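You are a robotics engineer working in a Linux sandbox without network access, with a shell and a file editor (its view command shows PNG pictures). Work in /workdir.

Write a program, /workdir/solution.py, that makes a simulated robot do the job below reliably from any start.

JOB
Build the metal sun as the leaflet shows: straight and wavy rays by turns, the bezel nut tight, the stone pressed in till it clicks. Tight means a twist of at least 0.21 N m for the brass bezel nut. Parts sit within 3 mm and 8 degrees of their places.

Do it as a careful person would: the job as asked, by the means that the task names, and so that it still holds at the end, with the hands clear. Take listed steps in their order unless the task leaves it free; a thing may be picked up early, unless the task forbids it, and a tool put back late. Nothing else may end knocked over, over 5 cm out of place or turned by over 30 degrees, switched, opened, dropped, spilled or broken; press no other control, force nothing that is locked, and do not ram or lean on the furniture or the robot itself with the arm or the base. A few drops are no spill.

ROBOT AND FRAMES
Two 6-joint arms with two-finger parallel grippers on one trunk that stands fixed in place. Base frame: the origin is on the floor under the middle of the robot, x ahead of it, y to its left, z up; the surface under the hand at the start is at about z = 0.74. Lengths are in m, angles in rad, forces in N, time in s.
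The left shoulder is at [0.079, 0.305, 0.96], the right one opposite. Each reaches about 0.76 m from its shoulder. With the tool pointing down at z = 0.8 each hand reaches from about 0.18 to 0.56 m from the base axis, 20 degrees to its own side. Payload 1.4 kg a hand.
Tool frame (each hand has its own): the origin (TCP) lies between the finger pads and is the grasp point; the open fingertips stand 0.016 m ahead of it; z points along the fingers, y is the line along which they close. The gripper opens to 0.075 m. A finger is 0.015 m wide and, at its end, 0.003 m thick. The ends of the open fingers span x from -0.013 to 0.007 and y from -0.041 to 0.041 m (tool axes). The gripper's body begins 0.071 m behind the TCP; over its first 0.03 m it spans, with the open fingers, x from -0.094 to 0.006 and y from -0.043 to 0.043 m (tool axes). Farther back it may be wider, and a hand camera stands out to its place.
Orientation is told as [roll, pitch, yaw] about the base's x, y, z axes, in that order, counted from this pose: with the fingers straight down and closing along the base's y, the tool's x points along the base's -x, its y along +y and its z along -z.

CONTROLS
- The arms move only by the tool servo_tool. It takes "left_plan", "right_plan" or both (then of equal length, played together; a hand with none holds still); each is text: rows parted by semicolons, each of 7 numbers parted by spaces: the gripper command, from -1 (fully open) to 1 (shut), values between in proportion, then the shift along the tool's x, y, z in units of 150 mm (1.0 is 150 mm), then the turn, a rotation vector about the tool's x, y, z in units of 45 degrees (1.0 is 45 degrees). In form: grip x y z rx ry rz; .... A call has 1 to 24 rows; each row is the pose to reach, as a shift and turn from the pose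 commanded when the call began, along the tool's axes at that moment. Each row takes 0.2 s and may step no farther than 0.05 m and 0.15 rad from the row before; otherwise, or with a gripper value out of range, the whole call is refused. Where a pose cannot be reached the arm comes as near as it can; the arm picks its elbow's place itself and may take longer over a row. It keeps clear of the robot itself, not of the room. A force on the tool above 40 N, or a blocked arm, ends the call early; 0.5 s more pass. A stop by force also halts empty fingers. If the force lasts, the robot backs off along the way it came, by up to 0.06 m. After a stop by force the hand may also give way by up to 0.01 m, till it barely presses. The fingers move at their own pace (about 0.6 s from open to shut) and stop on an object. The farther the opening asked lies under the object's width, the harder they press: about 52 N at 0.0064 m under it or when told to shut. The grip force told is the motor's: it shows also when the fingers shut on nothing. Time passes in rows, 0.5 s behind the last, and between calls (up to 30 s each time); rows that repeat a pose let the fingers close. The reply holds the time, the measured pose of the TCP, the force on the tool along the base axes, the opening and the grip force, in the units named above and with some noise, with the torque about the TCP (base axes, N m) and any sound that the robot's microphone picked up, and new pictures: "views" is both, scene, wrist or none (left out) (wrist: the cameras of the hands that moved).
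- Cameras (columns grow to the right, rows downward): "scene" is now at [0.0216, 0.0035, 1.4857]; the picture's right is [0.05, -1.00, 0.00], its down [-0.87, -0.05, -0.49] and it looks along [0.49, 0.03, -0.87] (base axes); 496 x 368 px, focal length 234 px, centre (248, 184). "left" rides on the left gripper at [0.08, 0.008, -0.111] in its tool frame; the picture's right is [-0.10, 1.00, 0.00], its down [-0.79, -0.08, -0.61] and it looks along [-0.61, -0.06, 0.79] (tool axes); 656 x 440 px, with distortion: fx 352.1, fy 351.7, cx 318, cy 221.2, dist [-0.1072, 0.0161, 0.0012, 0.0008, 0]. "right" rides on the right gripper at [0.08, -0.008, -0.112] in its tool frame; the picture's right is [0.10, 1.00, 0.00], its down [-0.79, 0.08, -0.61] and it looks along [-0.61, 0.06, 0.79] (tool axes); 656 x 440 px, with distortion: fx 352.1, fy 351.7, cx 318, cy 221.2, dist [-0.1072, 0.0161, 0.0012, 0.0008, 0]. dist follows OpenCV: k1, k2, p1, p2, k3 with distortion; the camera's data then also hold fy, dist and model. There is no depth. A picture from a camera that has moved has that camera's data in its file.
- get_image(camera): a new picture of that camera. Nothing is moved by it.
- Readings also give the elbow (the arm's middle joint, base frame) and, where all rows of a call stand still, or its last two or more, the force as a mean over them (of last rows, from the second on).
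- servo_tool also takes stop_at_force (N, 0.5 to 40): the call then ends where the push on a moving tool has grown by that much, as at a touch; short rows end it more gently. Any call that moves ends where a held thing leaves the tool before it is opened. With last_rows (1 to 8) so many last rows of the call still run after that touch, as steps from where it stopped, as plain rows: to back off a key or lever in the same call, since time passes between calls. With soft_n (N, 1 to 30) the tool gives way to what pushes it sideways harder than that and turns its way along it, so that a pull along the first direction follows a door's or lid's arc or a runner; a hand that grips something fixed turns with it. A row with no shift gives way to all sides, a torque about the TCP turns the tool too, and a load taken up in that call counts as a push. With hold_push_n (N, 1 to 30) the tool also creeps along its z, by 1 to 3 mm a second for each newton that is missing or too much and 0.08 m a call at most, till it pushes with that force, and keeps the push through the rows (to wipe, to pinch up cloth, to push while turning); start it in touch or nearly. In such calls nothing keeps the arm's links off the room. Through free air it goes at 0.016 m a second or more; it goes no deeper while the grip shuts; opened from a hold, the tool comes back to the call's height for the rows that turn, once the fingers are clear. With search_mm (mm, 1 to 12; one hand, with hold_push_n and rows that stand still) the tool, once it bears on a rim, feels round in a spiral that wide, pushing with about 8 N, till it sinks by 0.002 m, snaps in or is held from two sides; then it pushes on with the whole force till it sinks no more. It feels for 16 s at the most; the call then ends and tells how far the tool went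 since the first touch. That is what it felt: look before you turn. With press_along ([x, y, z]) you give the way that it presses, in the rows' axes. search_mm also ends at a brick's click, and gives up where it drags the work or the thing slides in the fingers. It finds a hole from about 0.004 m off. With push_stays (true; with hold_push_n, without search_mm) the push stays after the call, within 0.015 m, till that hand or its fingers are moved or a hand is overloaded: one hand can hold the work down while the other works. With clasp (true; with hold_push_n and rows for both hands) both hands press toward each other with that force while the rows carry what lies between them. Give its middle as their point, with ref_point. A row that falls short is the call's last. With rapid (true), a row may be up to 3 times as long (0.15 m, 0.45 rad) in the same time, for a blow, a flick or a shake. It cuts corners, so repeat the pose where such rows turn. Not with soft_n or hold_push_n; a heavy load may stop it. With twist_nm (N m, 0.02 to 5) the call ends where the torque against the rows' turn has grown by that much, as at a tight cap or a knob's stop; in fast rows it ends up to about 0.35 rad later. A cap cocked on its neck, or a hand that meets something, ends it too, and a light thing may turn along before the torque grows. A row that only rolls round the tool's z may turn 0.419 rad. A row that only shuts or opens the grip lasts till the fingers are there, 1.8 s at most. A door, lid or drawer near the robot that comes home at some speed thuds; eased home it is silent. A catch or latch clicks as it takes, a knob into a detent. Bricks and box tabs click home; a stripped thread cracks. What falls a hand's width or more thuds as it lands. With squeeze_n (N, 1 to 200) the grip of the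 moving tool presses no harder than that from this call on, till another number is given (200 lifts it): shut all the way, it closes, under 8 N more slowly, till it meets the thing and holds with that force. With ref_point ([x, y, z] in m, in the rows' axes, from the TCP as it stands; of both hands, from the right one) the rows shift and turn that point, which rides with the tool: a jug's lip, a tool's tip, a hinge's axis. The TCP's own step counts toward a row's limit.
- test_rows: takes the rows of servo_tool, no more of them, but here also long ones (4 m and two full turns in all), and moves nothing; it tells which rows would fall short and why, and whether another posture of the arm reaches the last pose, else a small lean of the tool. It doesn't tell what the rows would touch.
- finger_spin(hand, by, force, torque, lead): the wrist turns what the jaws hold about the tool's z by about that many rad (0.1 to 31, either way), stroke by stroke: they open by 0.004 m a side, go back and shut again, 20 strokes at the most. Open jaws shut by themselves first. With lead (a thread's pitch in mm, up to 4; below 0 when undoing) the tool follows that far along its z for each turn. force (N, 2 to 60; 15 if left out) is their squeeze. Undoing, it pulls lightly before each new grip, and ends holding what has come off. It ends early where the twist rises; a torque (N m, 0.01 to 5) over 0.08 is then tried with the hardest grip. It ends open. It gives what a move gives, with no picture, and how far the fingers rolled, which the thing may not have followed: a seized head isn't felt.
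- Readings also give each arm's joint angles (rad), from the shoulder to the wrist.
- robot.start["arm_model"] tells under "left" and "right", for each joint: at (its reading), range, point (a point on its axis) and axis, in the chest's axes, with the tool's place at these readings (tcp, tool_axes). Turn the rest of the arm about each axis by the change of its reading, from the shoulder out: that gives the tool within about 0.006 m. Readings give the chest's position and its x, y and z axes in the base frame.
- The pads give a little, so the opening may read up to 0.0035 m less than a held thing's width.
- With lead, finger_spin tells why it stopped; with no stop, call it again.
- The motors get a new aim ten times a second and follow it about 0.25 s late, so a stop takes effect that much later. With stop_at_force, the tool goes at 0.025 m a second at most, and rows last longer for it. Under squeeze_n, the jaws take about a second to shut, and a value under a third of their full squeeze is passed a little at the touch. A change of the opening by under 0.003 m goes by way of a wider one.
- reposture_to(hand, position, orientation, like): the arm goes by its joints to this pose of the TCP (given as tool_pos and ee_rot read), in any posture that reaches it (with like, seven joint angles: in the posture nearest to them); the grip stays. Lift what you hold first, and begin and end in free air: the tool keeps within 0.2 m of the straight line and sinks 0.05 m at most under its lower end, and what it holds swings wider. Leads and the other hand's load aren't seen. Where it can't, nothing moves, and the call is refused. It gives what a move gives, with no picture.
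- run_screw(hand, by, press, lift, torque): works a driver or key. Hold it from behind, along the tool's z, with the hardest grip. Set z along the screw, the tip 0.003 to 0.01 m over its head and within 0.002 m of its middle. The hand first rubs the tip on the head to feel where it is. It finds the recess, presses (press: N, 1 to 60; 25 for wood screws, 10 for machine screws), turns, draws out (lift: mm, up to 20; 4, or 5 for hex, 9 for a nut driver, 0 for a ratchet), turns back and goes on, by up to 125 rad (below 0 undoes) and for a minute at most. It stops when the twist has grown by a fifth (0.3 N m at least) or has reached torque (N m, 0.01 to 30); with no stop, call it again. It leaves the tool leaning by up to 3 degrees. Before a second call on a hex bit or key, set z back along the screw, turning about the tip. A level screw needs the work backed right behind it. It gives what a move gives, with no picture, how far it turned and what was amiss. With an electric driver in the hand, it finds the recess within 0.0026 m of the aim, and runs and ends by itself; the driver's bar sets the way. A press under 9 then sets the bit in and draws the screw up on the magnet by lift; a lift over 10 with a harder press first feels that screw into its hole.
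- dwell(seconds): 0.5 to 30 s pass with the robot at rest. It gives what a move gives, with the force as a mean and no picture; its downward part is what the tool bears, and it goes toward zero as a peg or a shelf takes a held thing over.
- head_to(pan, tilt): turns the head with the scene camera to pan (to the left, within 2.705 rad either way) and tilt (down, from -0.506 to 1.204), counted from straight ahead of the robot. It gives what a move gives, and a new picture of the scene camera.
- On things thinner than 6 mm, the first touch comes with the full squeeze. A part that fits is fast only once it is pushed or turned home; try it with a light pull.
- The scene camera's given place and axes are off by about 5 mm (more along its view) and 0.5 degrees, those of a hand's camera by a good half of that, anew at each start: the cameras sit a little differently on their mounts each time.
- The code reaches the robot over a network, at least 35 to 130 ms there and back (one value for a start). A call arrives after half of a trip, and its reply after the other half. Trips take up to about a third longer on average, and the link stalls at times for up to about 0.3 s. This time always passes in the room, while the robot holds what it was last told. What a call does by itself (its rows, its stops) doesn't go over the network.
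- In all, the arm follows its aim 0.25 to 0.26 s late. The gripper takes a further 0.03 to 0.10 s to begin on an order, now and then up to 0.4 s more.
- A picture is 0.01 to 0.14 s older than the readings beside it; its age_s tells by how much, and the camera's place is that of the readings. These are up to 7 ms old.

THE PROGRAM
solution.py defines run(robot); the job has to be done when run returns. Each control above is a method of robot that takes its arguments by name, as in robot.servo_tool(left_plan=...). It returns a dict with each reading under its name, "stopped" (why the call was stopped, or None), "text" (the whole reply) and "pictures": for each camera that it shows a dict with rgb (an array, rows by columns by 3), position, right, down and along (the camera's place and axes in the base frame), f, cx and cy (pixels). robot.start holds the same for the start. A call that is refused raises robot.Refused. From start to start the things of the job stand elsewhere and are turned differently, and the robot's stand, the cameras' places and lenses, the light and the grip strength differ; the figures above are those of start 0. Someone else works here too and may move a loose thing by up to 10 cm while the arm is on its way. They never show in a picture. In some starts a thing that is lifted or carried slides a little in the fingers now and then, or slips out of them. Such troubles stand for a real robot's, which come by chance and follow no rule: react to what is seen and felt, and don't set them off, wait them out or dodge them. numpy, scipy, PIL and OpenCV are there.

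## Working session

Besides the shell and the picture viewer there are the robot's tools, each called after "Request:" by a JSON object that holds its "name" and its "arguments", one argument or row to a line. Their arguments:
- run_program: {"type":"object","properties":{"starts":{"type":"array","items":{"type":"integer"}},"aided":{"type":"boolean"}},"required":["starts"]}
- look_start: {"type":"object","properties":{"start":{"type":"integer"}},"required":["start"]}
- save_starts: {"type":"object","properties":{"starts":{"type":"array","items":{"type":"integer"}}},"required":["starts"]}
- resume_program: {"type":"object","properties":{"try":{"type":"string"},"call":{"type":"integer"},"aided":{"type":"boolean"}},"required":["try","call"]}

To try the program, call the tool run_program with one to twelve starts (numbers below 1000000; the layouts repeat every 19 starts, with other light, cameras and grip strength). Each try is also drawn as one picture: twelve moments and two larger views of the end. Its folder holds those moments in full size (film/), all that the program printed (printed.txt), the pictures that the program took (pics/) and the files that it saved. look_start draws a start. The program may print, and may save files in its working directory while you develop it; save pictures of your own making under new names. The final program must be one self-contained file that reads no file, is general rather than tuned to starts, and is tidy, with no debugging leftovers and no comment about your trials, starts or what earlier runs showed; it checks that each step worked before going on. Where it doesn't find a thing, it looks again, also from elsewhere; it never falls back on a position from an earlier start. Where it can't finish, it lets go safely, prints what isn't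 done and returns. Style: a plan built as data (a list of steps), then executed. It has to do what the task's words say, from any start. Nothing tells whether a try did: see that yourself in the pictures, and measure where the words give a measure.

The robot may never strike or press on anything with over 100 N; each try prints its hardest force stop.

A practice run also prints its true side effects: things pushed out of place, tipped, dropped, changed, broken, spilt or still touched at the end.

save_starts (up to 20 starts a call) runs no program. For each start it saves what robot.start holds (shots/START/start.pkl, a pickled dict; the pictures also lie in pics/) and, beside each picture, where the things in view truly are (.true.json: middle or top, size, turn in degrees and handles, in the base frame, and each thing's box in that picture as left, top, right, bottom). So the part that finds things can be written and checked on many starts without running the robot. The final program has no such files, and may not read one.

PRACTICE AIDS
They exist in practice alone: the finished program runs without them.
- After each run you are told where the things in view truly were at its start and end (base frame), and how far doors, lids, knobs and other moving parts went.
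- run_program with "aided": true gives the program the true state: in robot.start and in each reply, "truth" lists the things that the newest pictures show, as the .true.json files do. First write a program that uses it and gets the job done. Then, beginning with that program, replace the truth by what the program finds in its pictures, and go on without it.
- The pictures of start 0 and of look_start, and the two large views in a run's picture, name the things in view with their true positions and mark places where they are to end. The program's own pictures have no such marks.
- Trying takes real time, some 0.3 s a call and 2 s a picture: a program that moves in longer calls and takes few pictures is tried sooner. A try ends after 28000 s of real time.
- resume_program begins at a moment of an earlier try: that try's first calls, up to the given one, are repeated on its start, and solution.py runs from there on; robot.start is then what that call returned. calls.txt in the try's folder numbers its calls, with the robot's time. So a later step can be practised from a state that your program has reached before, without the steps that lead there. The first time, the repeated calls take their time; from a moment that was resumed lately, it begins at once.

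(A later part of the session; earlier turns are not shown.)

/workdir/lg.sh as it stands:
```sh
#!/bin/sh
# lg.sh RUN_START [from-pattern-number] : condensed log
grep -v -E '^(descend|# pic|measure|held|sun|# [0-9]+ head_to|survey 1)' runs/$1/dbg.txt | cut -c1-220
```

Request:
{"name": "run_program", "arguments": {
  "starts": [1,2,4,5,6,7,9,10,11,12,15,16],
  "aided": true
}}

```text
start 1: the program ran to its end; ended at 1654 s after 741 calls; force stops 0; side effects: none; picture: runs/018_start1/film.png
truly, at the start (base frame, m): sun hub middle [0.452, -0.028, 0.754], turned 58.0 degrees; straight brass ray middle [0.543, 0.252, 0.745], turned -95.0 degrees; wavy copper ray middle [0.624, -0.157, 0.745], turned -68.0 degrees; straight brass ray middle [0.507, -0.261, 0.745], turned -90.0 degrees; wavy copper ray middle [0.419, 0.079, 0.745], turned -13.0 degrees; straight brass ray middle [0.602, 0.214, 0.745], turned 107.0 degrees; wavy copper ray middle [0.425, -0.347, 0.745], turned -154.0 degrees; straight brass ray middle [0.634, -0.041, 0.745], turned -56.0 degrees; wavy copper ray middle [0.692, 0.15, 0.745], turned 103.0 degrees; straight brass ray middle [0.586, 0.073, 0.745], turned 1.0 degrees; wavy copper ray middle [0.524, -0.129, 0.745], turned 5.0 degrees; copper face plate middle [0.421, 0.32, 0.747], turned -13.0 degrees; brass bezel nut middle [0.509, -0.409, 0.748], turned 141.0 degrees; turquoise centre stone middle [0.681, -0.306, 0.748], turned 167.0 degrees; polish tin middle [0.52, 0.675, 0.748], turned -98.0 degrees
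truly, at the end (base frame, m): sun hub middle [0.489, -0.358, 0.754], turned -170.0 degrees; straight brass ray middle [0.526, -0.424, 0.745], turned -60.0 degrees; wavy copper ray middle [0.454, -0.297, 0.745], turned 120.0 degrees; straight brass ray middle [0.564, -0.344, 0.745], turned 12.0 degrees; wavy copper ray middle [0.481, -0.429, 0.745], turned -97.0 degrees; straight brass ray middle [0.437, -0.414, 0.745], turned -133.0 degrees; wavy copper ray middle [0.537, -0.306, 0.745], turned 48.0 degrees; straight brass ray middle [0.499, -0.282, 0.745], turned 83.0 degrees; wavy copper ray middle [0.554, -0.387, 0.745], turned -24.0 degrees; straight brass ray middle [0.421, -0.326, 0.745], turned 155.0 degrees; wavy copper ray middle [0.419, -0.372, 0.745], turned -169.0 degrees; copper face plate middle [0.49, -0.359, 0.755], turned -112.0 degrees; brass bezel nut middle [0.489, -0.358, 0.769], turned 83.0 degrees; turquoise centre stone middle [0.489, -0.358, 0.781], turned 14.0 degrees
Trouble (put a straight ray into pocket 5): the right arm was stopped: stopped in row 1 (right hand): the held thing left the tool; the commanded pose is now the measured one.
The sun is built: the nut is tightened with 0.35 N m, and the stone has clicked.

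start 2: the program ran to its end; ended at 1540 s after 677 calls; force stops 0; side effects: none; picture: runs/018_start2/film.png
truly, at the start (base frame, m): sun hub middle [0.439, 0.04, 0.754], turned 52.0 degrees; straight brass ray middle [0.309, 0.098, 0.745], turned -35.0 degrees; wavy copper ray middle [0.482, -0.088, 0.745], turned 9.0 degrees; straight brass ray middle [0.32, -0.083, 0.745], turned -142.0 degrees; wavy copper ray middle [0.408, 0.176, 0.745], turned -167.0 degrees; straight brass ray middle [0.575, 0.264, 0.745], turned -35.0 degrees; wavy copper ray middle [0.356, -0.168, 0.745], turned 157.0 degrees; straight brass ray middle [0.589, -0.008, 0.745], turned -176.0 degrees; wavy copper ray middle [0.586, 0.083, 0.745], turned -116.0 degrees; straight brass ray middle [0.494, 0.247, 0.745], turned 81.0 degrees; wavy copper ray middle [0.567, -0.085, 0.745], turned -65.0 degrees; copper face plate middle [0.37, 0.293, 0.747], turned -72.0 degrees; brass bezel nut middle [0.405, -0.325, 0.748], turned -18.0 degrees; turquoise centre stone middle [0.455, -0.294, 0.748], turned -88.0 degrees
truly, at the end (base frame, m): sun hub middle [0.391, 0.379, 0.754], turned 115.0 degrees; straight brass ray middle [0.424, 0.312, 0.745], turned -63.0 degrees; wavy copper ray middle [0.453, 0.347, 0.745], turned -27.0 degrees; straight brass ray middle [0.324, 0.415, 0.745], turned 153.0 degrees; wavy copper ray middle [0.322, 0.368, 0.745], turned -171.0 degrees; straight brass ray middle [0.337, 0.327, 0.745], turned -135.0 degrees; wavy copper ray middle [0.38, 0.31, 0.745], turned -99.0 degrees; straight brass ray middle [0.466, 0.389, 0.745], turned 9.0 degrees; wavy copper ray middle [0.359, 0.443, 0.745], turned 116.0 degrees; straight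 brass ray middle [0.405, 0.454, 0.745], turned 80.0 degrees; wavy copper ray middle [0.442, 0.429, 0.745], turned 44.0 degrees; copper face plate middle [0.391, 0.378, 0.755], turned -66.0 degrees; brass bezel nut middle [0.391, 0.379, 0.769], turned 25.0 degrees; turquoise centre stone middle [0.391, 0.379, 0.781], turned 174.0 degrees; polish tin middle [0.42, 0.725, 0.748], turned -98.0 degrees
truly, parts that move: teal mailer lid flap turns from 90 (shut) to 0 (open) degrees: -0 at the start, -0 to -0 on the way, -0 at the end
Trouble (put a straight ray into pocket 5): the straight ray doesn't go into its place.
The sun is built: the nut is tightened with 0.34 N m, and the stone has clicked.

start 4: the program ran to its end; ended at 1761 s after 811 calls; force stops 0; side effects: none; picture: runs/018_start4/film.png
truly, at the start (base frame, m): sun hub middle [0.462, -0.072, 0.754], turned 88.0 degrees; straight brass ray middle [0.34, -0.061, 0.745], turned -156.0 degrees; wavy copper ray middle [0.559, -0.166, 0.745], turned 72.0 degrees; straight brass ray middle [0.34, -0.283, 0.745], turned 41.0 degrees; wavy copper ray middle [0.408, 0.048, 0.745], turned 151.0 degrees; straight brass ray middle [0.428, 0.172, 0.745], turned 89.0 degrees; wavy copper ray middle [0.313, -0.194, 0.745], turned 158.0 degrees; straight brass ray middle [0.618, -0.097, 0.745], turned 4.0 degrees; wavy copper ray middle [0.623, 0.023, 0.745], turned 101.0 degrees; straight brass ray middle [0.518, 0.04, 0.745], turned 66.0 degrees; wavy copper ray middle [0.471, -0.187, 0.745], turned -129.0 degrees; copper face plate middle [0.461, 0.334, 0.747], turned -111.0 degrees; brass bezel nut middle [0.469, -0.435, 0.748], turned -102.0 degrees; turquoise centre stone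 middle [0.606, -0.405, 0.748], turned -131.0 degrees; polish tin middle [0.42, 0.625, 0.748], turned -98.0 degrees; teal mailer lid flap middle [0.45, 0.733, 0.741], turned to -0.0 degrees (shut 90.0, open 0.0)
truly, at the end (base frame, m): sun hub middle [0.416, -0.395, 0.754], turned 18.0 degrees; straight brass ray middle [0.415, -0.319, 0.745], turned 91.0 degrees; wavy copper ray middle [0.419, -0.465, 0.745], turned -87.0 degrees; straight brass ray middle [0.489, -0.371, 0.745], turned 19.0 degrees; wavy copper ray middle [0.457, -0.336, 0.745], turned 54.0 degrees; straight brass ray middle [0.462, -0.455, 0.745], turned -52.0 degrees; wavy copper ray middle [0.373, -0.338, 0.745], turned 127.0 degrees; straight brass ray middle [0.344, -0.374, 0.745], turned 165.0 degrees; wavy copper ray middle [0.484, -0.415, 0.745], turned -16.0 degrees; straight brass ray middle [0.373, -0.457, 0.745], turned -123.0 degrees; wavy copper ray middle [0.35, -0.419, 0.745], turned -160.0 degrees; copper face plate middle [0.416, -0.395, 0.755], turned -3.0 degrees; brass bezel nut middle [0.416, -0.395, 0.769], turned 27.0 degrees; turquoise centre stone middle [0.416, -0.395, 0.781], turned 52.0 degrees; polish tin middle [0.42, 0.625, 0.748], turned -98.0 degrees
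truly, parts that move: teal mailer lid flap turns from 90 (shut) to 0 (open) degrees: -0 at the start, -0 to -0 on the way, -0 at the end
Trouble (set the hub where it can be worked on): the bezel nut isn't where it should be.
Trouble (set the hub where it can be worked on): not found: bezel nut.
Trouble (put a straight ray into pocket 5): the straight ray isn't where it should be.
The sun is built: the nut is tightened with 0.35 N m, and the stone has clicked.

start 5: the program ran to its end; ended at 971 s after 449 calls; force stops 0; side effects: none; picture: runs/018_start5/film.png
truly, at the start (base frame, m): sun hub middle [0.591, 0.013, 0.754], turned -148.0 degrees; straight brass ray middle [0.419, 0.306, 0.745], turned 99.0 degrees; wavy copper ray middle [0.565, -0.117, 0.745], turned -105.0 degrees; straight brass ray middle [0.352, -0.128, 0.745], turned -109.0 degrees; wavy copper ray middle [0.406, 0.144, 0.745], turned 11.0 degrees; straight brass ray middle [0.539, 0.296, 0.745], turned 97.0 degrees; wavy copper ray middle [0.432, -0.036, 0.745], turned 18.0 degrees; straight brass ray middle [0.617, -0.181, 0.745], turned 83.0 degrees; wavy copper ray middle [0.646, 0.267, 0.745], turned 178.0 degrees; straight brass ray middle [0.449, 0.043, 0.745], turned -20.0 degrees; wavy copper ray middle [0.423, -0.135, 0.745], turned -85.0 degrees; copper face plate middle [0.493, 0.493, 0.747], turned 2.0 degrees; brass bezel nut middle [0.611, -0.292, 0.748], turned -17.0 degrees; turquoise centre stone middle [0.488, -0.186, 0.748], turned 118.0 degrees
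truly, at the end (base frame, m): sun hub middle [0.419, -0.31, 0.754], turned -127.0 degrees; straight brass ray middle [0.372, -0.372, 0.745], turned -127.0 degrees; wavy copper ray middle [0.351, -0.332, 0.745], turned -163.0 degrees; straight brass ray middle [0.422, -0.233, 0.747], turned 87.0 degrees; wavy copper ray middle [0.406, 0.144, 0.745], turned 11.0 degrees; straight brass ray middle [0.462, -0.373, 0.745], turned -55.0 degrees; wavy copper ray middle [0.377, -0.252, 0.745], turned 125.0 degrees; straight brass ray middle [0.492, -0.289, 0.745], turned 16.0 degrees; wavy copper ray middle [0.646, 0.267, 0.745], turned 178.0 degrees; straight brass ray middle [0.345, -0.284, 0.748], turned 160.0 degrees; wavy copper ray middle [0.462, -0.253, 0.745], turned 53.0 degrees; copper face plate middle [0.493, 0.493, 0.747], turned 2.0 degrees; brass bezel nut middle [0.611, -0.292, 0.748], turned -17.0 degrees
truly, parts that move: teal mailer lid flap turns from 90 (shut) to 0 (open) degrees: -0 at the start, -0 to -0 on the way, -0 at the end
Trouble (put a wavy ray into pocket 6): not seated: straight ray.
Trouble (put a straight ray into pocket 3): not found: straight ray.
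Trouble (put a straight ray into pocket 3): not found: straight ray.
Trouble (put a straight ray into pocket 3): not found: straight ray.
Trouble (put a straight ray into pocket 3): the straight ray isn't where it should be.
Trouble (put a straight ray into pocket 3): not found: straight ray.
Trouble (put a straight ray into pocket 3): not found: straight ray.
Trouble (put a straight ray into pocket 3): not found: straight ray.
Not done: put a straight ray into pocket 3; put a wavy ray into pocket 8; put a wavy ray into pocket 10; put the face plate on; start the bezel nut on the stud; screw the bezel nut tight; set the stone on the bezel; press the stone in till it clicks; look the finished sun over.

start 6: the program crashed; ended at 641 s after 298 calls; force stops 0; side effects: none; picture: runs/018_start6/film.png
truly, at the start (base frame, m): sun hub middle [0.448, 0.051, 0.754], turned 13.0 degrees; straight brass ray middle [0.327, 0.045, 0.745], turned 9.0 degrees; wavy copper ray middle [0.573, -0.062, 0.745], turned -80.0 degrees; straight brass ray middle [0.404, -0.104, 0.745], turned 90.0 degrees; wavy copper ray middle [0.406, 0.302, 0.745], turned 79.0 degrees; straight brass ray middle [0.53, 0.243, 0.745], turned 163.0 degrees; wavy copper ray middle [0.311, -0.096, 0.745], turned -141.0 degrees; straight brass ray middle [0.59, -0.162, 0.745], turned 69.0 degrees; wavy copper ray middle [0.549, 0.341, 0.745], turned 75.0 degrees; straight brass ray middle [0.332, 0.15, 0.745], turned 53.0 degrees; wavy copper ray middle [0.449, -0.167, 0.745], turned -89.0 degrees; copper face plate middle [0.442, 0.435, 0.747], turned 95.0 degrees; brass bezel nut middle [0.429, -0.264, 0.748], turned -74.0 degrees; turquoise centre stone middle [0.431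, -0.377, 0.748], turned 148.0 degrees
truly, at the end (base frame, m): sun hub middle [0.481, 0.114, 0.754], turned -150.0 degrees; straight brass ray middle [0.466, 0.189, 0.745], turned 101.0 degrees; wavy copper ray middle [0.573, -0.062, 0.745], turned -80.0 degrees; straight brass ray middle [0.45, 0.044, 0.745], turned -114.0 degrees; wavy copper ray middle [0.509, 0.179, 0.745], turned 67.0 degrees; straight brass ray middle [0.406, 0.123, 0.745], turned 174.0 degrees; wavy copper ray middle [0.428, 0.162, 0.745], turned 137.0 degrees; straight brass ray middle [0.538, 0.063, 0.745], turned -42.0 degrees; wavy copper ray middle [0.42, 0.079, 0.745], turned -151.0 degrees; straight brass ray middle [0.548, 0.152, 0.745], turned 29.0 degrees; wavy copper ray middle [0.449, -0.167, 0.745], turned -89.0 degrees; copper face plate middle [0.442, 0.435, 0.747], turned 95.0 degrees; brass bezel nut middle [0.429, -0.264, 0.748], turned -74.0 degrees; turquoise centre stone middle [0.431, -0.377, 0.748], turned 148.0 degrees; leaflet middle [0.8, -0.021, 0.873], turned -97.0 degrees; polish tin middle [0.42, 0.725, 0.748], turned -98.0 degrees
truly, parts that move: teal mailer lid flap turns from 90 (shut) to 0 (open) degrees: -0 at the start, -0 to -0 on the way, -0 at the end
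Trouble (put a straight ray into pocket 7): the sun isn't where it was.
Trouble (put a straight ray into pocket 7): a pose is out of the right arm's reach.
Trouble (put a straight ray into pocket 7): the sun isn't where it was.
Trouble (put a wavy ray into pocket 8): the wavy ray isn't where it should be.
Trouble (put a wavy ray into pocket 8): a pose is out of the right arm's reach.
Traceback (most recent call last):
  File "solution.py", line 1656, in run
    try: _run(robot)
         ~~~~^^^^^^^
  File "solution.py", line 1598, in run
    left = build(shop)
  File "solution.py", line 1587, in build
    shop.recover()
    ~~~~~~~~~~~~^^
  File "solution.py", line 1296, in recover
    self.let_go(hand)
    ~~~~~~~~~~~^^^^^^
  File "solution.py", line 1263, in let_go
    hand.grip(hand.width + 0.011)
    ~~~~~~~~~^^^^^^^^^^^^^^^^^^^^
  File "solution.py", line 711, in grip
    return self.play([self.aim] * 3)
           ~~~~~~~~~^^^^^^^^^^^^^^^^
  File "solution.py", line 604, in play
    self.take(self.robot.servo_tool(**{self.side + "_plan": plan}, **options))
              ~~~~~~~~~~~~~~~~~~~~~^^^^^^^^^^^^^^^^^^^^^^^^^^^^^^^^^^^^^^^^^^
  File "solution.py", line 1623, in f
    r = getattr(s.r, name)(**k); s.log.append((name, k, r))
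Refused: -1.293333 is not a number from -1 to 1

start 7: the program ran to its end; ended at 1557 s after 711 calls; force stops 0; side effects: none; picture: runs/018_start7/film.png
truly, at the start (base frame, m): sun hub middle [0.547, 0.078, 0.754], turned 77.0 degrees; straight brass ray middle [0.417, 0.173, 0.745], turned -79.0 degrees; wavy copper ray middle [0.634, -0.165, 0.745], turned 132.0 degrees; straight brass ray middle [0.536, -0.036, 0.745], turned 24.0 degrees; wavy copper ray middle [0.428, 0.277, 0.745], turned -30.0 degrees; straight brass ray middle [0.504, 0.184, 0.745], turned -1.0 degrees; wavy copper ray middle [0.42, -0.036, 0.745], turned -158.0 degrees; straight brass ray middle [0.655, -0.092, 0.745], turned -165.0 degrees; wavy copper ray middle [0.685, 0.256, 0.745], turned 30.0 degrees; straight brass ray middle [0.564, 0.295, 0.745], turned -98.0 degrees; wavy copper ray middle [0.525, -0.15, 0.745], turned -74.0 degrees; copper face plate middle [0.494, 0.42, 0.747], turned -109.0 degrees; brass bezel nut middle [0.447, -0.144, 0.748], turned -84.0 degrees; turquoise centre stone middle [0.655, -0.281, 0.748], turned 61.0 degrees; polish tin middle [0.52, 0.775, 0.748], turned -98.0 degrees
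truly, at the end (base frame, m): sun hub middle [0.481, -0.31, 0.754], turned -24.0 degrees; straight brass ray middle [0.412, -0.281, 0.745], turned 158.0 degrees; wavy copper ray middle [0.413, -0.326, 0.745], turned -166.0 degrees; straight brass ray middle [0.556, -0.294, 0.745], turned 13.0 degrees; wavy copper ray middle [0.476, -0.38, 0.745], turned -94.0 degrees; straight brass ray middle [0.432, -0.366, 0.745], turned -130.0 degrees; wavy copper ray middle [0.444, -0.25, 0.745], turned 122.0 degrees; straight brass ray middle [0.488, -0.235, 0.745], turned 86.0 degrees; wavy copper ray middle [0.546, -0.337, 0.745], turned -22.0 degrees; straight brass ray middle [0.52, -0.375, 0.745], turned -58.0 degrees; wavy copper ray middle [0.528, -0.256, 0.745], turned 49.0 degrees; copper face plate middle [0.481, -0.31, 0.755], turned -42.0 degrees; brass bezel nut middle [0.481, -0.31, 0.769], turned 114.0 degrees; turquoise centre stone middle [0.481, -0.31, 0.781], turned 62.0 degrees
Trouble (put a straight ray into pocket 1): the bezel nut isn't where it should be.
Trouble (put a straight ray into pocket 3): the straight ray isn't where it should be.
Trouble (set the stone on the bezel): the stone isn't where it should be.
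The sun is built: the nut is tightened with 0.37 N m, and the stone has clicked.

start 9: the program ran to its end; ended at 1811 s after 756 calls; force stops 0; side effects: none; picture: runs/018_start9/film.png
truly, at the start (base frame, m): sun hub middle [0.564, -0.085, 0.754], turned 171.0 degrees; straight brass ray middle [0.418, 0.264, 0.745], turned 50.0 degrees; wavy copper ray middle [0.555, -0.222, 0.745], turned 103.0 degrees; straight brass ray middle [0.471, -0.033, 0.745], turned 93.0 degrees; wavy copper ray middle [0.341, 0.062, 0.745], turned 73.0 degrees; straight brass ray middle [0.612, 0.207, 0.745], turned -124.0 degrees; wavy copper ray middle [0.442, -0.149, 0.745], turned -2.0 degrees; straight brass ray middle [0.669, -0.074, 0.745], turned -63.0 degrees; wavy copper ray middle [0.519, 0.118, 0.745], turned -52.0 degrees; straight brass ray middle [0.4, -0.023, 0.745], turned 106.0 degrees; wavy copper ray middle [0.498, -0.23, 0.745], turned -90.0 degrees; copper face plate middle [0.604, 0.415, 0.747], turned 134.0 degrees; brass bezel nut middle [0.374, -0.209, 0.748], turned -133.0 degrees; turquoise centre stone middle [0.529, -0.366, 0.748], turned -56.0 degrees; polish tin middle [0.47, 0.675, 0.748], turned -98.0 degrees
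truly, at the end (base frame, m): sun hub middle [0.43, -0.394, 0.754], turned 153.0 degrees; straight brass ray middle [0.466, -0.46, 0.745], turned -60.0 degrees; wavy copper ray middle [0.396, -0.331, 0.745], turned 118.0 degrees; straight brass ray middle [0.442, -0.318, 0.745], turned 82.0 degrees; wavy copper ray middle [0.422, -0.464, 0.745], turned -96.0 degrees; straight brass ray middle [0.379, -0.449, 0.745], turned -132.0 degrees; wavy copper ray middle [0.362, -0.408, 0.745], turned -168.0 degrees; straight brass ray middle [0.363, -0.362, 0.745], turned 156.0 degrees; wavy copper ray middle [0.494, -0.424, 0.745], turned -24.0 degrees; straight brass ray middle [0.506, -0.382, 0.745], turned 10.0 degrees; wavy copper ray middle [0.479, -0.343, 0.745], turned 47.0 degrees; copper face plate middle [0.43, -0.394, 0.755], turned 17.0 degrees; brass bezel nut middle [0.43, -0.394, 0.77], turned -2.0 degrees; turquoise centre stone middle [0.361, -0.243, 0.748], turned 139.0 degrees; polish tin middle [0.47, 0.675, 0.748], turned -98.0 degrees
Trouble (set the stone on the bezel): the sun isn't where it was.
Trouble (set the stone on the bezel): the sun isn't where it was.
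Trouble (set the stone on the bezel): the sun isn't where it was.
Trouble (set the stone on the bezel): the sun isn't where it was.
Trouble (set the stone on the bezel): the sun isn't where it was.
Trouble (set the stone on the bezel): the sun isn't where it was.
Trouble (set the stone on the bezel): the sun isn't where it was.
Trouble (set the stone on the bezel): the sun isn't where it was.
Not done: set the stone on the bezel; press the stone in till it clicks; look the finished sun over.

start 10: the program ran to its end; ended at 1437 s after 676 calls; force stops 0; side effects: none; picture: runs/018_start10/film.png
truly, at the start (base frame, m): sun hub middle [0.597, 0.027, 0.754], turned 102.0 degrees; straight brass ray middle [0.362, 0.295, 0.745], turned 52.0 degrees; wavy copper ray middle [0.587, -0.155, 0.745], turned -75.0 degrees; straight brass ray middle [0.432, -0.201, 0.745], turned -97.0 degrees; wavy copper ray middle [0.486, 0.117, 0.745], turned 22.0 degrees; straight brass ray middle [0.611, 0.242, 0.745], turned 57.0 degrees; wavy copper ray middle [0.347, -0.065, 0.745], turned 138.0 degrees; straight brass ray middle [0.606, -0.268, 0.745], turned 138.0 degrees; wavy copper ray middle [0.609, 0.148, 0.745], turned 140.0 degrees; straight brass ray middle [0.463, 0.278, 0.745], turned -1.0 degrees; wavy copper ray middle [0.513, -0.117, 0.745], turned -70.0 degrees; copper face plate middle [0.59, 0.469, 0.747], turned 53.0 degrees; brass bezel nut middle [0.491, -0.326, 0.748], turned 50.0 degrees; turquoise centre stone middle [0.494, -0.237, 0.748], turned -89.0 degrees; polish tin middle [0.47, 0.725, 0.748], turned -98.0 degrees
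truly, at the end (base frame, m): sun hub middle [0.425, -0.37, 0.754], turned 110.0 degrees; straight brass ray middle [0.452, -0.44, 0.745], turned -68.0 degrees; wavy copper ray middle [0.355, -0.375, 0.745], turned -176.0 degrees; straight brass ray middle [0.501, -0.367, 0.745], turned 3.0 degrees; wavy copper ray middle [0.407, -0.438, 0.745], turned -104.0 degrees; straight brass ray middle [0.362, -0.329, 0.745], turned 148.0 degrees; wavy copper ray middle [0.48, -0.325, 0.745], turned 39.0 degrees; straight brass ray middle [0.445, -0.297, 0.745], turned 75.0 degrees; wavy copper ray middle [0.485, -0.409, 0.745], turned -33.0 degrees; straight brass ray middle [0.367, -0.417, 0.745], turned -140.0 degrees; wavy copper ray middle [0.399, -0.305, 0.745], turned 112.0 degrees; copper face plate middle [0.425, -0.37, 0.755], turned 144.0 degrees; brass bezel nut middle [0.425, -0.37, 0.769], turned -29.0 degrees; turquoise centre stone middle [0.425, -0.37, 0.781], turned 79.0 degrees
Trouble (put a straight ray into pocket 5): the straight ray isn't where it should be.
The sun is built: the nut is tightened with 0.39 N m, and the stone has clicked.

start 11: the program ran to its end; ended at 784 s after 364 calls; force stops 0; side effects: none; picture: runs/018_start11/film.png
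truly, at the start (base frame, m): sun hub middle [0.436, -0.035, 0.754], turned -37.0 degrees; straight brass ray middle [0.283, 0.008, 0.745], turned -6.0 degrees; wavy copper ray middle [0.426, -0.325, 0.745], turned -179.0 degrees; straight brass ray middle [0.275, -0.279, 0.745], turned 13.0 degrees; wavy copper ray middle [0.418, 0.235, 0.745], turned 81.0 degrees; straight brass ray middle [0.399, 0.092, 0.745], turned -7.0 degrees; wavy copper ray middle [0.303, -0.149, 0.745], turned 41.0 degrees; straight brass ray middle [0.546, -0.3, 0.745], turned 93.0 degrees; wavy copper ray middle [0.531, 0.231, 0.745], turned 84.0 degrees; straight brass ray middle [0.313, 0.097, 0.745], turned 82.0 degrees; wavy copper ray middle [0.475, -0.177, 0.745], turned 73.0 degrees; copper face plate middle [0.341, 0.393, 0.747], turned 139.0 degrees; brass bezel nut middle [0.294, -0.364, 0.748], turned -173.0 degrees; turquoise centre stone middle [0.409, -0.268, 0.748], turned -74.0 degrees; polish tin middle [0.37, 0.675, 0.748], turned -98.0 degrees
truly, at the end (base frame, m): sun hub middle [0.328, -0.145, 0.754], turned -23.0 degrees; straight brass ray middle [0.403, -0.128, 0.745], turned 12.0 degrees; wavy copper ray middle [0.426, -0.325, 0.745], turned -179.0 degrees; straight brass ray middle [0.335, -0.068, 0.745], turned 85.0 degrees; wavy copper ray middle [0.418, 0.235, 0.745], turned 81.0 degrees; straight brass ray middle [0.277, -0.203, 0.745], turned -132.0 degrees; wavy copper ray middle [0.405, -0.417, 0.745], turned -2.0 degrees; straight brass ray middle [0.258, -0.114, 0.745], turned 157.0 degrees; wavy copper ray middle [0.531, 0.231, 0.745], turned 84.0 degrees; straight brass ray middle [0.368, -0.211, 0.745], turned -59.0 degrees; wavy copper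 ray middle [0.475, -0.177, 0.745], turned 73.0 degrees; copper face plate middle [0.341, 0.393, 0.747], turned 139.0 degrees; brass bezel nut middle [0.294, -0.364, 0.748], turned -173.0 degrees; turquoise centre stone middle [0.409, -0.268, 0.748], turned -74.0 degrees; polish tin middle [0.37, 0.675, 0.748], turned -98.0 degrees
truly, parts that move: teal mailer lid flap turns from 90 (shut) to 0 (open) degrees: -0 at the start, -0 to -0 on the way, -0 at the end
Trouble (put a straight ray into pocket 5): the straight ray isn't where it should be.
Trouble (put a wavy ray into pocket 2): not found: stone.
Trouble (put a wavy ray into pocket 2): not found: stone.
Trouble (put a wavy ray into pocket 2): not found: stone.
Trouble (put a wavy ray into pocket 2): not found: stone.
Trouble (put a wavy ray into pocket 2): not found: stone.
Trouble (put a wavy ray into pocket 2): not found: stone.
Trouble (put a wavy ray into pocket 2): not found: stone.
Trouble (put a wavy ray into pocket 2): not found: stone.
Not done: put a wavy ray into pocket 2; put a wavy ray into pocket 4; put a wavy ray into pocket 6; put a wavy ray into pocket 8; put a wavy ray into pocket 10; put the face plate on; start the bezel nut on the stud; screw the bezel nut tight; set the stone on the bezel; press the stone in till it clicks; look the finished sun over.

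start 12: the program ran to its end; ended at 1401 s after 621 calls; force stops 0; side effects: none; picture: runs/018_start12/film.png
truly, at the start (base frame, m): sun hub middle [0.592, 0.14, 0.754], turned -70.0 degrees; straight brass ray middle [0.405, 0.345, 0.745], turned -30.0 degrees; wavy copper ray middle [0.654, -0.035, 0.745], turned -76.0 degrees; straight brass ray middle [0.479, 0.015, 0.745], turned -6.0 degrees; wavy copper ray middle [0.467, 0.158, 0.745], turned 142.0 degrees; straight brass ray middle [0.564, 0.278, 0.745], turned -138.0 degrees; wavy copper ray middle [0.383, -0.133, 0.745], turned -64.0 degrees; straight brass ray middle [0.637, -0.154, 0.745], turned -157.0 degrees; wavy copper ray middle [0.644, 0.363, 0.745], turned -75.0 degrees; straight brass ray middle [0.537, 0.376, 0.745], turned 104.0 degrees; wavy copper ray middle [0.391, -0.006, 0.745], turned -76.0 degrees; copper face plate middle [0.459, 0.585, 0.747], turned -96.0 degrees; brass bezel nut middle [0.364, -0.228, 0.748], turned -113.0 degrees; turquoise centre stone middle [0.572, -0.297, 0.748], turned -165.0 degrees
truly, at the end (base frame, m): sun hub middle [0.423, 0.171, 0.754], turned -24.0 degrees; straight brass ray middle [0.498, 0.188, 0.745], turned 13.0 degrees; wavy copper ray middle [0.489, 0.144, 0.745], turned -22.0 degrees; straight brass ray middle [0.374, 0.114, 0.745], turned -130.0 degrees; wavy copper ray middle [0.386, 0.23, 0.745], turned 122.0 degrees; straight brass ray middle [0.354, 0.199, 0.745], turned 159.0 degrees; wavy copper ray middle [0.356, 0.153, 0.745], turned -165.0 degrees; straight brass ray middle [0.463, 0.106, 0.745], turned -58.0 degrees; wavy copper ray middle [0.418, 0.1, 0.745], turned -94.0 degrees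; straight brass ray middle [0.43, 0.247, 0.745], turned 85.0 degrees; wavy copper ray middle [0.469, 0.225, 0.745], turned 50.0 degrees; copper face plate middle [0.423, 0.171, 0.755], turned 40.0 degrees; brass bezel nut middle [0.423, 0.171, 0.769], turned 23.0 degrees; turquoise centre stone middle [0.423, 0.171, 0.781], turned 85.0 degrees
truly, parts that move: teal mailer lid flap turns from 90 (shut) to 0 (open) degrees: -0 at the start, -0 to -0 on the way, -0 at the end
Trouble (put a straight ray into pocket 9): a pose is out of the left arm's reach.
The sun is built: the nut is tightened with 0.37 N m, and the stone has clicked.

start 15: the program ran to its end; ended at 509 s after 213 calls; force stops 0; side effects: none; picture: runs/018_start15/film.png
truly, at the start (base frame, m): sun hub middle [0.369, 0.044, 0.754], turned 100.0 degrees; straight brass ray middle [0.303, 0.175, 0.745], turned 88.0 degrees; wavy copper ray middle [0.467, -0.196, 0.745], turned -152.0 degrees; straight brass ray middle [0.401, -0.082, 0.745], turned -88.0 degrees; wavy copper ray middle [0.398, 0.245, 0.745], turned 75.0 degrees; straight brass ray middle [0.491, 0.162, 0.745], turned 15.0 degrees; wavy copper ray middle [0.322, -0.096, 0.745], turned -99.0 degrees; straight brass ray middle [0.576, -0.123, 0.745], turned -84.0 degrees; wavy copper ray middle [0.581, 0.071, 0.745], turned 150.0 degrees; straight brass ray middle [0.468, 0.261, 0.745], turned -114.0 degrees; wavy copper ray middle [0.499, -0.033, 0.745], turned 125.0 degrees; copper face plate middle [0.605, 0.281, 0.747], turned 133.0 degrees; brass bezel nut middle [0.347, -0.302, 0.748], turned -24.0 degrees; turquoise centre stone middle [0.426, -0.347, 0.748], turned -59.0 degrees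; polish tin middle [0.42, 0.675, 0.748], turned -98.0 degrees
truly, at the end (base frame, m): sun hub middle [0.37, 0.116, 0.76], turned 120.0 degrees; straight brass ray middle [0.303, 0.175, 0.745], turned 88.0 degrees; wavy copper ray middle [0.467, -0.196, 0.745], turned -152.0 degrees; straight brass ray middle [0.401, -0.082, 0.745], turned -88.0 degrees; wavy copper ray middle [0.383, 0.174, 0.745], turned -78.0 degrees; straight brass ray middle [0.491, 0.162, 0.745], turned 15.0 degrees; wavy copper ray middle [0.322, -0.096, 0.745], turned -99.0 degrees; straight brass ray middle [0.576, -0.123, 0.745], turned -84.0 degrees; wavy copper ray middle [0.581, 0.071, 0.745], turned 150.0 degrees; straight brass ray middle [0.468, 0.261, 0.745], turned -114.0 degrees; wavy copper ray middle [0.499, -0.033, 0.745], turned 125.0 degrees; copper face plate middle [0.605, 0.281, 0.747], turned 133.0 degrees; brass bezel nut middle [0.347, -0.302, 0.748], turned -24.0 degrees; turquoise centre stone middle [0.426, -0.347, 0.748], turned -59.0 degrees; polish tin middle [0.42, 0.675, 0.748], turned -98.0 degrees
Trouble (set the hub where it can be worked on): the hub isn't where it should be.
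Trouble (set the hub where it can be worked on): the left arm was stopped: stopped in row 10 (left hand): the held thing left the tool; the commanded pose is now the measured one.
Trouble (set the hub where it can be worked on): not found: hub, straight ray, wavy ray.
Trouble (set the hub where it can be worked on): not found: hub, straight ray, wavy ray.
Trouble (set the hub where it can be worked on): not found: hub, straight ray, wavy ray.
Trouble (set the hub where it can be worked on): not found: hub, straight ray, wavy ray.
Trouble (set the hub where it can be worked on): not found: hub, straight ray, wavy ray.
Trouble (set the hub where it can be worked on): not found: hub, straight ray, wavy ray.
Not done: set the hub where it can be worked on; put a straight ray into pocket 1; put a straight ray into pocket 3; put a straight ray into pocket 5; put a straight ray into pocket 7; put a straight ray into pocket 9; put a wavy ray into pocket 2; put a wavy ray into pocket 4; put a wavy ray into pocket 6; put a wavy ray into pocket 8; put a wavy ray into pocket 10; put the face plate on; start the bezel nut on the stud; screw the bezel nut tight; set the stone on the bezel; press the stone in till it clicks; look the finished sun over.

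start 16: the program ran to its end; ended at 1334 s after 595 calls; force stops 0; side effects: none; picture: runs/018_start16/film.png
truly, at the start (base frame, m): sun hub middle [0.525, 0.133, 0.754], turned 24.0 degrees; straight brass ray middle [0.305, 0.363, 0.745], turned 62.0 degrees; wavy copper ray middle [0.508, 0.016, 0.745], turned -109.0 degrees; straight brass ray middle [0.343, -0.106, 0.745], turned -88.0 degrees; wavy copper ray middle [0.342, 0.241, 0.745], turned -13.0 degrees; straight brass ray middle [0.475, 0.277, 0.745], turned 112.0 degrees; wavy copper ray middle [0.307, 0.02, 0.745], turned 80.0 degrees; straight brass ray middle [0.529, -0.242, 0.745], turned 30.0 degrees; wavy copper ray middle [0.562, 0.312, 0.745], turned -136.0 degrees; straight brass ray middle [0.382, 0.349, 0.745], turned 60.0 degrees; wavy copper ray middle [0.457, -0.107, 0.745], turned -66.0 degrees; copper face plate middle [0.353, 0.489, 0.747], turned -15.0 degrees; brass bezel nut middle [0.386, -0.379, 0.748], turned 9.0 degrees; turquoise centre stone middle [0.345, -0.209, 0.748], turned -79.0 degrees; leaflet middle [0.726, 0.153, 0.873], turned -93.0 degrees
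truly, at the end (base frame, m): sun hub middle [0.344, 0.181, 0.754], turned -9.0 degrees; straight brass ray middle [0.331, 0.256, 0.745], turned 101.0 degrees; wavy copper ray middle [0.293, 0.23, 0.745], turned 137.0 degrees; straight brass ray middle [0.311, 0.113, 0.745], turned -115.0 degrees; wavy copper ray middle [0.282, 0.148, 0.745], turned -151.0 degrees; straight brass ray middle [0.269, 0.192, 0.745], turned 172.0 degrees; wavy copper ray middle [0.375, 0.245, 0.745], turned 65.0 degrees; straight brass ray middle [0.398, 0.129, 0.745], turned -43.0 degrees; wavy copper ray middle [0.414, 0.172, 0.745], turned -7.0 degrees; straight brass ray middle [0.411, 0.217, 0.745], turned 29.0 degrees; wavy copper ray middle [0.357, 0.112, 0.745], turned -80.0 degrees; copper face plate middle [0.345, 0.181, 0.755], turned -80.0 degrees; brass bezel nut middle [0.344, 0.181, 0.769], turned -151.0 degrees; turquoise centre stone middle [0.344, 0.181, 0.781], turned -66.0 degrees
truly, parts that move: teal mailer lid flap turns from 90 (shut) to 0 (open) degrees: -0 at the start, -0 to -0 on the way, -0 at the end
Trouble (put a wavy ray into pocket 6): the left arm was stopped: stopped in row 7 (left hand): the held thing left the tool; the commanded pose is now the measured one.
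The sun is built: the nut is tightened with 0.35 N m, and the stone has clicked.
```

```bash
cd /workdir
sh lg.sh 018_start9 | awk '/start the bezel/{f=1} f' | grep -v '^sits [sw]' | head -60; grep -E '^(sun|sits nut)' runs/018_start9/dbg.txt | tail -32 | cut -c1-100
```

```text
===== start the bezel nut on the stud 439
survey 3 [0.5 9.8] []
take r nut 0  0.0304
MISS [ -3.8   1.5  13.4   1.6  -0.3 105.3]
MISS [ -1.9  -2.9  12.8   0.2  -0.7 104.9]
MISS [  0.7  -0.2  12.5  -0.2  -0.5 105.1]
PULL 1.3 [-0.5, 0.1, 0.2]
===== screw the bezel nut tight 465
survey 2 [0.5 9.8] []
sits nut [ 0.  -0.   5.4  0.2  0.5  0. ] 0.77
sits nut [ 0.  -0.   4.9  0.3  0.3  0. ] 0.65
sits nut [-0.   0.   4.2  0.5  0.4 -0. ] 0.66
sits nut [ 0.  -0.   3.7  0.7  0.5 -0. ] 0.64
sits nut [ 0.  -0.   3.2  0.6  0.3  0. ] 0.7
sits nut [ 0.  -0.   2.7  0.3  0.4  0. ] 0.7
sits nut [ 0.  -0.   2.2  0.5  0.3  0. ] 0.65
sits nut [ 0.  -0.   1.7  0.4  0.2  0. ] 0.66
sits nut [ 0.  -0.   1.   0.8  0.8  0. ] 0.66
sits nut [ 0.  -0.   0.4  0.7  0.7  0. ] 0.73
TWIST [-0.01 -0.   -0.03 -0.01 -0.01 -0.    0.01  0.01  0.04  0.01  0.01  0.02  0.04 -0.02 -0.01 -0.02  0.04 -0.01] [0.05 0.05 0.07 0.03 0.07 0.03 0.08 0.07 0.07 0.04] 0.182
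sits nut [-0.   0.  -0.   0.5  0.4  0. ] 0.66
TWIST [-0.04  0.01  0.02 -0.   -0.    0.04  0.12  0.13  0.22  0.26  0.28  0.36  0.18  0.1   0.1   0.13  0.07  0.07] [0.05 0.05 0.07 0.03 0.07 0.03 0.08 0.07 0.07 0.04] -0.096
===== set the stone on the bezel 604
survey 2 [0.5 9.8] []
take r stone 0  0.0246
TROUBLE the sun isn't where it was
===== set the stone on the bezel 616
survey 2 [0.5 9.8] []
take r stone 0  0.0244
TROUBLE the sun isn't where it was
===== set the stone on the bezel 635
survey 2 [0.5 9.8] []
take r stone 0  0.0246
TROUBLE the sun isn't where it was
===== set the stone on the bezel 654
survey 2 [0.5 9.8] []
take r stone 0  0.0246
TROUBLE the sun isn't where it was
===== set the stone on the bezel 673
survey 2 [0.5 9.8] []
take r stone 0  0.0244
TROUBLE the sun isn't where it was
===== set the stone on the bezel 692
survey 2 [0.5 9.8] []
take r stone 0  0.0246
TROUBLE the sun isn't where it was
===== set the stone on the bezel 711
survey 2 [0.5 9.8] []
take r stone 0  0.0248
TROUBLE the sun isn't where it was
===== set the stone on the bezel 729
survey 2 [0.5 9.8] []
take r stone 0  0.0248
TROUBLE the sun isn't where it was
sun [ 2.4  1.4  0.6 -0.1 -0.2  0.5] 0.89 3785
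sun [-0.7  0.1 -0.7  0.1  0.1  0. ] 0.88 3722
sun [ 0.5  0.2 -0.3  0.1 -0.2  0.1] 0.84 3654
sits nut [ 0.  -0.   5.4  0.2  0.5  0. ] 0.77
sun [ 0.7 -0.2  1.  -0.1 -0.1  0. ] 0.85 3814
sits nut [ 0.  -0.   4.9  0.3  0.3  0. ] 0.65
sun [ 0.2  0.  -0.2  0.1  0.  -0. ] 0.84 3550
sits nut [-0.   0.   4.2  0.5  0.4 -0. ] 0.66
sun [-0.6  0.  -0.2 -0.   0.2  0.1] 0.84 3569
sits nut [ 0.  -0.   3.7  0.7  0.5 -0. ] 0.64
sun [ 0.1  0.  -0.2 -0.  -0.1 -0.1] 0.85 3712
sits nut [ 0.  -0.   3.2  0.6  0.3  0. ] 0.7
sun [-0.1 -0.1 -0.2  0.  -0.  -0.1] 0.85 3628
sits nut [ 0.  -0.   2.7  0.3  0.4  0. ] 0.7
sun [ 0.1  0.5 -0.  -0.  -0.   0. ] 0.84 3653
sits nut [ 0.  -0.   2.2  0.5  0.3  0. ] 0.65
sun [ 0.1 -0.2  0.3 -0.  -0.   0. ] 0.85 3664
sits nut [ 0.  -0.   1.7  0.4  0.2  0. ] 0.66
sun [ 0.3 -0.2  0.1 -0.   0.   0. ] 0.84 3653
sits nut [ 0.  -0.   1.   0.8  0.8  0. ] 0.66
sun [-0.6  0.3 -0.3  0.   0.1 -0. ] 0.84 3637
sits nut [ 0.  -0.   0.4  0.7  0.7  0. ] 0.73
sun [ 0.1 -0.4  0.3 -0.1 -0.  -0.1] 0.81 3433
sits nut [-0.   0.  -0.   0.5  0.4  0. ] 0.66
sun [-2.8 -2.3 -2.2  0.2  0.8 -9. ] 0.4 896
sun [ -1.8   0.1  -2.6   0.4   0.3 -11.4] 0.35 741
sun [ -1.9  -0.   -2.5   0.6   0.3 -11.4] 0.35 724
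sun [ -2.2   0.1  -2.9   0.6   0.6 -11.4] 0.35 723
sun [ -2.   -0.1  -2.6   0.5   0.5 -11.4] 0.35 720
sun [ -1.7  -0.2  -3.2   0.3   0.6 -11.5] 0.33 704
sun [-2.1 -1.7 -0.4  0.5  0.4 -3.3] 0.35 733
sun [-2.6 -1.4 -0.7 -0.3  0.4 -5.5] 0.39 849
```

```bash
cd /workdir && grep -n heard runs/018_start*/dbg.txt | cut -c1-150; grep -h TWIST runs/018_start*/dbg.txt | cut -c1-130; cat > ta.py <<'E'
from lib import *
L=pickle.load(open('runs/018_start9/log.pkl','rb'))
for i in range(572,612):
    n,k,r=L[i]
    if n=='servo_tool': print(i,r['right_tool_pos'],r['right_ee_rot'],r['right_force'],r['right_moment'],r['right_gripper_width'],r['right_gripper_force'],r.get('heard',''))
    else: print(i,[(t['name'][-5:],t['centre'],t['yaw'],t['tilt']) for t in r['truth'] if 'nut' in t['name'] or 'plate' in t['name'] or 'hub' in t['name']])
E
python ta.py
```

```text
runs/018_start1/dbg.txt:738:# 733 servo_tool None {'heard': 'snap'}
runs/018_start10/dbg.txt:645:# 665 servo_tool None {'heard': 'snap'}
runs/018_start12/dbg.txt:659:# 613 servo_tool None {'heard': 'snap'}
runs/018_start16/dbg.txt:639:# 587 servo_tool None {'heard': 'snap'}
runs/018_start2/dbg.txt:740:# 666 servo_tool None {'heard': 'snap'}
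runs/018_start2/dbg.txt:741:# 668 servo_tool None {'heard': 'pop'}
runs/018_start4/dbg.txt:756:# 802 servo_tool None {'heard': 'snap'}
runs/018_start7/dbg.txt:696:# 703 servo_tool None {'heard': 'snap'}
TWIST [-0.02 -0.01  0.04  0.    0.02  0.06  0.03  0.02  0.02  0.05  0.02  0.02  0.    0.04  0.02  0.11  0.24  0.34] [0.05 0.11 0.0
TWIST [0.06 0.13 0.15 0.23 0.3  0.37 0.39] [0.05 0.11 0.04 0.05 0.04 0.05 0.03 0.07 0.07 0.02 0.06 0.04] -1.232
TWIST [-0.01  0.01  0.02  0.01  0.02  0.02  0.   -0.01 -0.02 -0.01  0.02  0.04  0.03  0.01  0.02  0.03  0.05  0.03] [0.05 0.07 0.0
TWIST [ 0.    0.03  0.04  0.03 -0.01  0.    0.02 -0.01  0.02  0.03  0.    0.03  0.07  0.    0.04 -0.01  0.03  0.04] [0.05 0.07 0.0
TWIST [-0.01  0.01 -0.01  0.02  0.06  0.   -0.03 -0.01  0.06  0.    0.07  0.19  0.26  0.33  0.41  0.43] [0.05 0.07 0.06 0.07 0.04 
TWIST [0.14 0.11 0.19 0.17 0.19 0.23 0.28 0.25 0.27 0.3  0.32 0.37 0.42] [ 0.05  0.05  0.09  0.06  0.07  0.07  0.07  0.08  0.04  0
TWIST [0.12 0.15 0.17 0.15 0.22 0.23 0.24 0.31 0.3  0.37 0.38] [ 0.05  0.1   0.06  0.07  0.07  0.06  0.02  0.11  0.07  0.04  0.04 
TWIST [0.07 0.1  0.19 0.19 0.19 0.21 0.2  0.23 0.3  0.31 0.36 0.35] [ 0.05  0.07  0.08  0.04  0.06  0.    0.06  0.03  0.06  0.07  
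TWIST [ 0.02  0.02 -0.02  0.05  0.02 -0.02 -0.02  0.02  0.04  0.12  0.12  0.05  0.08  0.08  0.08  0.02  0.04  0.08] [0.05 0.08 0.0
TWIST [ 0.04  0.04  0.01  0.04  0.01 -0.01 -0.02  0.02 -0.02  0.04  0.01 -0.01 -0.01  0.01  0.04  0.01  0.04  0.02] [0.05 0.08 0.0
TWIST [ 0.02 -0.01  0.02  0.02  0.02  0.02 -0.01  0.02  0.05  0.04 -0.02  0.01  0.04  0.02  0.02  0.01  0.01 -0.02] [0.05 0.08 0.0
TWIST [-0.04 -0.02  0.02  0.01 -0.02  0.01  0.02  0.04  0.01  0.02  0.11  0.08  0.04  0.01 -0.01  0.02  0.02  0.05] [0.05 0.08 0.0
TWIST [0.06 0.04 0.02 0.01 0.02 0.01 0.04 0.05 0.06 0.11 0.12 0.2  0.22 0.3  0.38 0.4 ] [0.05 0.08 0.07 0.09 0.02 0.06 0.07 0.06 0
TWIST [ 0.   -0.07 -0.02  0.02  0.04 -0.04  0.01 -0.01 -0.01  0.01  0.03  0.    0.01  0.02 -0.02 -0.01  0.02  0.01] [0.05 0.07 0.0
TWIST [-0.01 -0.03 -0.01 -0.03  0.02  0.   -0.03  0.02  0.02  0.   -0.03 -0.03  0.   -0.05 -0.03 -0.01 -0.02 -0.03] [0.05 0.07 0.0
TWIST [-0.02  0.   -0.01  0.    0.01  0.   -0.05  0.   -0.03 -0.01  0.02  0.04  0.18  0.24  0.32  0.4   0.39] [0.05 0.07 0.06 0.07
TWIST [-0.01 -0.   -0.03 -0.01 -0.01 -0.    0.01  0.01  0.04  0.01  0.01  0.02  0.04 -0.02 -0.01 -0.02  0.04 -0.01] [0.05 0.05 0.0
TWIST [-0.04  0.01  0.02 -0.   -0.    0.04  0.12  0.13  0.22  0.26  0.28  0.36  0.18  0.1   0.1   0.13  0.07  0.07] [0.05 0.05 0.0
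572 [0.4301, -0.388, 0.777] [0.003, -0.061, -0.132] [1.6, 2.1, 13.9] [-0.42, -0.08, 0.04] 0.0309 51.8 
573 [0.4304, -0.3879, 0.7769] [-0.004, -0.063, -0.278] [0.3, 2.1, 13.4] [-0.36, -0.11, 0.1] 0.0309 51.7 
574 [0.4307, -0.3881, 0.7766] [-0.01, -0.063, -0.428] [0.8, 3.4, 13.7] [-0.41, -0.06, 0.05] 0.0309 52.2 
575 [0.4316, -0.3878, 0.7773] [-0.011, -0.066, -0.424] [0.2, 0.5, 2.1] [-0.31, 0.09, -0.02] 0.0309 52.1 
576 [0.432, -0.3877, 0.7768] [-0.009, -0.07, -0.424] [1.5, 0.2, 0.7] [-0.02, 0.0, 0.02] 0.0499 0.0 
577 [0.4301, -0.3899, 0.7897] [0.056, 0.037, 1.166] [1.0, 0.2, 0.2] [-0.01, -0.01, 0.0] 0.0499 0.1 
578 [('n hub', [0.434, -0.39, 0.754], 161.0, 0), ('plate', [0.433, -0.39, 0.755], 26.0, 0), ('l nut', [0.434, -0.39, 0.771], 72.0, 0)]
579 [0.4319, -0.3905, 0.779] [0.047, 0.035, 1.168] [0.7, -0.7, 1.0] [0.02, 0.0, -0.05] 0.0499 0.1 
580 [0.4324, -0.3903, 0.779] [0.049, 0.031, 1.169] [0.3, 0.1, 0.9] [0.0, 0.03, 0.02] 0.0499 0.0 
581 [0.4316, -0.3904, 0.7781] [0.051, 0.035, 1.166] [1.2, -1.5, 2.7] [0.15, 0.14, 0.0] 0.0309 51.6 
582 [0.4308, -0.3898, 0.7771] [0.054, 0.028, 1.166] [0.5, 0.2, 13.9] [0.11, 0.05, -0.03] 0.0309 52.1 
583 [0.4303, -0.3913, 0.777] [0.051, 0.028, 1.131] [0.8, -1.0, 13.7] [-0.04, 0.16, 0.02] 0.0309 51.9 
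584 [0.4301, -0.3913, 0.777] [0.049, 0.025, 1.094] [-0.4, 0.7, 13.8] [-0.06, 0.09, 0.07] 0.0309 51.9 
585 [0.43, -0.3912, 0.7769] [0.044, 0.019, 1.049] [0.5, 0.6, 13.0] [-0.03, 0.16, 0.08] 0.0309 52.0 
586 [0.4299, -0.3911, 0.7768] [0.038, 0.014, 1.004] [0.1, 1.9, 14.1] [-0.1, 0.01, 0.06] 0.0309 51.8 
587 [0.4297, -0.3908, 0.7766] [0.035, 0.006, 0.946] [-0.4, 1.4, 12.9] [-0.08, 0.09, 0.06] 0.0309 51.4 
588 [0.4296, -0.3907, 0.7765] [0.03, -0.002, 0.89] [0.6, 1.3, 15.1] [0.1, 0.34, 0.1] 0.0309 52.1 
589 [0.4295, -0.3906, 0.7764] [0.028, -0.009, 0.838] [1.3, 0.2, 14.4] [0.14, 0.42, 0.18] 0.0309 51.7 
590 [0.4292, -0.3906, 0.7765] [0.026, -0.014, 0.782] [1.9, -1.2, 14.4] [0.26, 0.63, 0.19] 0.0309 51.9 
591 [0.4288, -0.3909, 0.7769] [0.024, -0.017, 0.729] [3.0, 0.2, 13.6] [0.16, 0.57, 0.28] 0.0309 51.1 
592 [0.4279, -0.3917, 0.7767] [0.023, -0.021, 0.676] [1.7, -0.8, 13.7] [0.16, 0.51, 0.32] 0.0309 51.8 
593 [0.4268, -0.393, 0.7767] [0.021, -0.021, 0.618] [2.0, -0.8, 12.9] [0.22, 0.54, 0.34] 0.0309 51.8 
594 [0.4261, -0.3941, 0.7767] [0.019, -0.024, 0.552] [2.7, -0.2, 14.1] [0.13, 0.48, 0.42] 0.0309 51.2 
595 [0.4258, -0.3942, 0.7767] [0.018, -0.031, 0.465] [2.0, -0.2, 12.9] [0.04, 0.35, 0.24] 0.0309 51.8 
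596 [0.4257, -0.3939, 0.7767] [0.016, -0.037, 0.363] [2.8, -0.3, 13.9] [0.03, 0.27, 0.16] 0.0309 51.5 
597 [0.4257, -0.3933, 0.7767] [0.014, -0.044, 0.248] [0.1, 0.6, 13.2] [-0.19, 0.06, 0.16] 0.0309 51.8 
598 [0.4258, -0.393, 0.7767] [0.009, -0.047, 0.131] [1.9, 1.4, 13.6] [-0.27, 0.12, 0.19] 0.0309 51.8 
599 [0.4261, -0.3927, 0.7767] [0.003, -0.051, -0.004] [0.5, 2.5, 12.8] [-0.5, -0.11, 0.13] 0.0309 52.0 
600 [0.4264, -0.3923, 0.7767] [-0.003, -0.052, -0.142] [0.4, 2.6, 13.3] [-0.25, 0.17, 0.13] 0.0309 51.4 
601 [0.4274, -0.3923, 0.7772] [-0.007, -0.056, -0.138] [-0.5, 0.7, 2.0] [-0.14, 0.02, -0.01] 0.0309 52.2 
602 [0.4279, -0.3921, 0.7776] [-0.007, -0.058, -0.136] [1.3, 1.1, 0.0] [0.03, 0.03, -0.01] 0.0499 0.1 
603 [0.4279, -0.392, 0.7775] [-0.007, -0.058, -0.136] [0.1, 0.2, -0.2] [0.01, -0.06, 0.0] 0.0609 0.1 
604 [0.4257, -0.3921, 0.8046] [-0.005, -0.047, -0.138] [0.8, 0.2, -1.3] [-0.01, 0.0, 0.01] 0.0609 0.0 
605 [0.164, -0.4219, 0.9525] [-0.024, 0.037, -0.894] [1.2, -1.9, 1.1] [0.03, -0.04, 0.03] 0.0609 0.0 
606 [('n hub', [0.43, -0.394, 0.754], 153.0, 0), ('plate', [0.43, -0.394, 0.755], 17.0, 0), ('l nut', [0.43, -0.394, 0.77], -2.0, 0)]
607 [0.4308, -0.2329, 0.8033] [0.061, 0.042, 1.543] [-4.2, -1.1, -0.3] [0.04, -0.01, -0.06] 0.0439 0.1 
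608 [0.4348, -0.2315, 0.7869] [0.047, 0.038, 1.541] [0.7, -0.8, 1.5] [0.02, 0.01, -0.02] 0.0439 0.2 
609 [('n hub', [0.43, -0.394, 0.754], 153.0, 0), ('plate', [0.43, -0.394, 0.755], 17.0, 0), ('l nut', [0.43, -0.394, 0.77], -2.0, 0)]
610 [0.4337, -0.2297, 0.7576] [0.045, 0.037, 1.538] [0.6, 0.1, 0.7] [0.02, 0.06, 0.07] 0.0439 0.1 
611 [0.4319, -0.2299, 0.7571] [0.053, 0.039, 1.541] [-0.3, 0.0, 1.3] [0.01, 0.06, 0.02] 0.0439 0.0 
```

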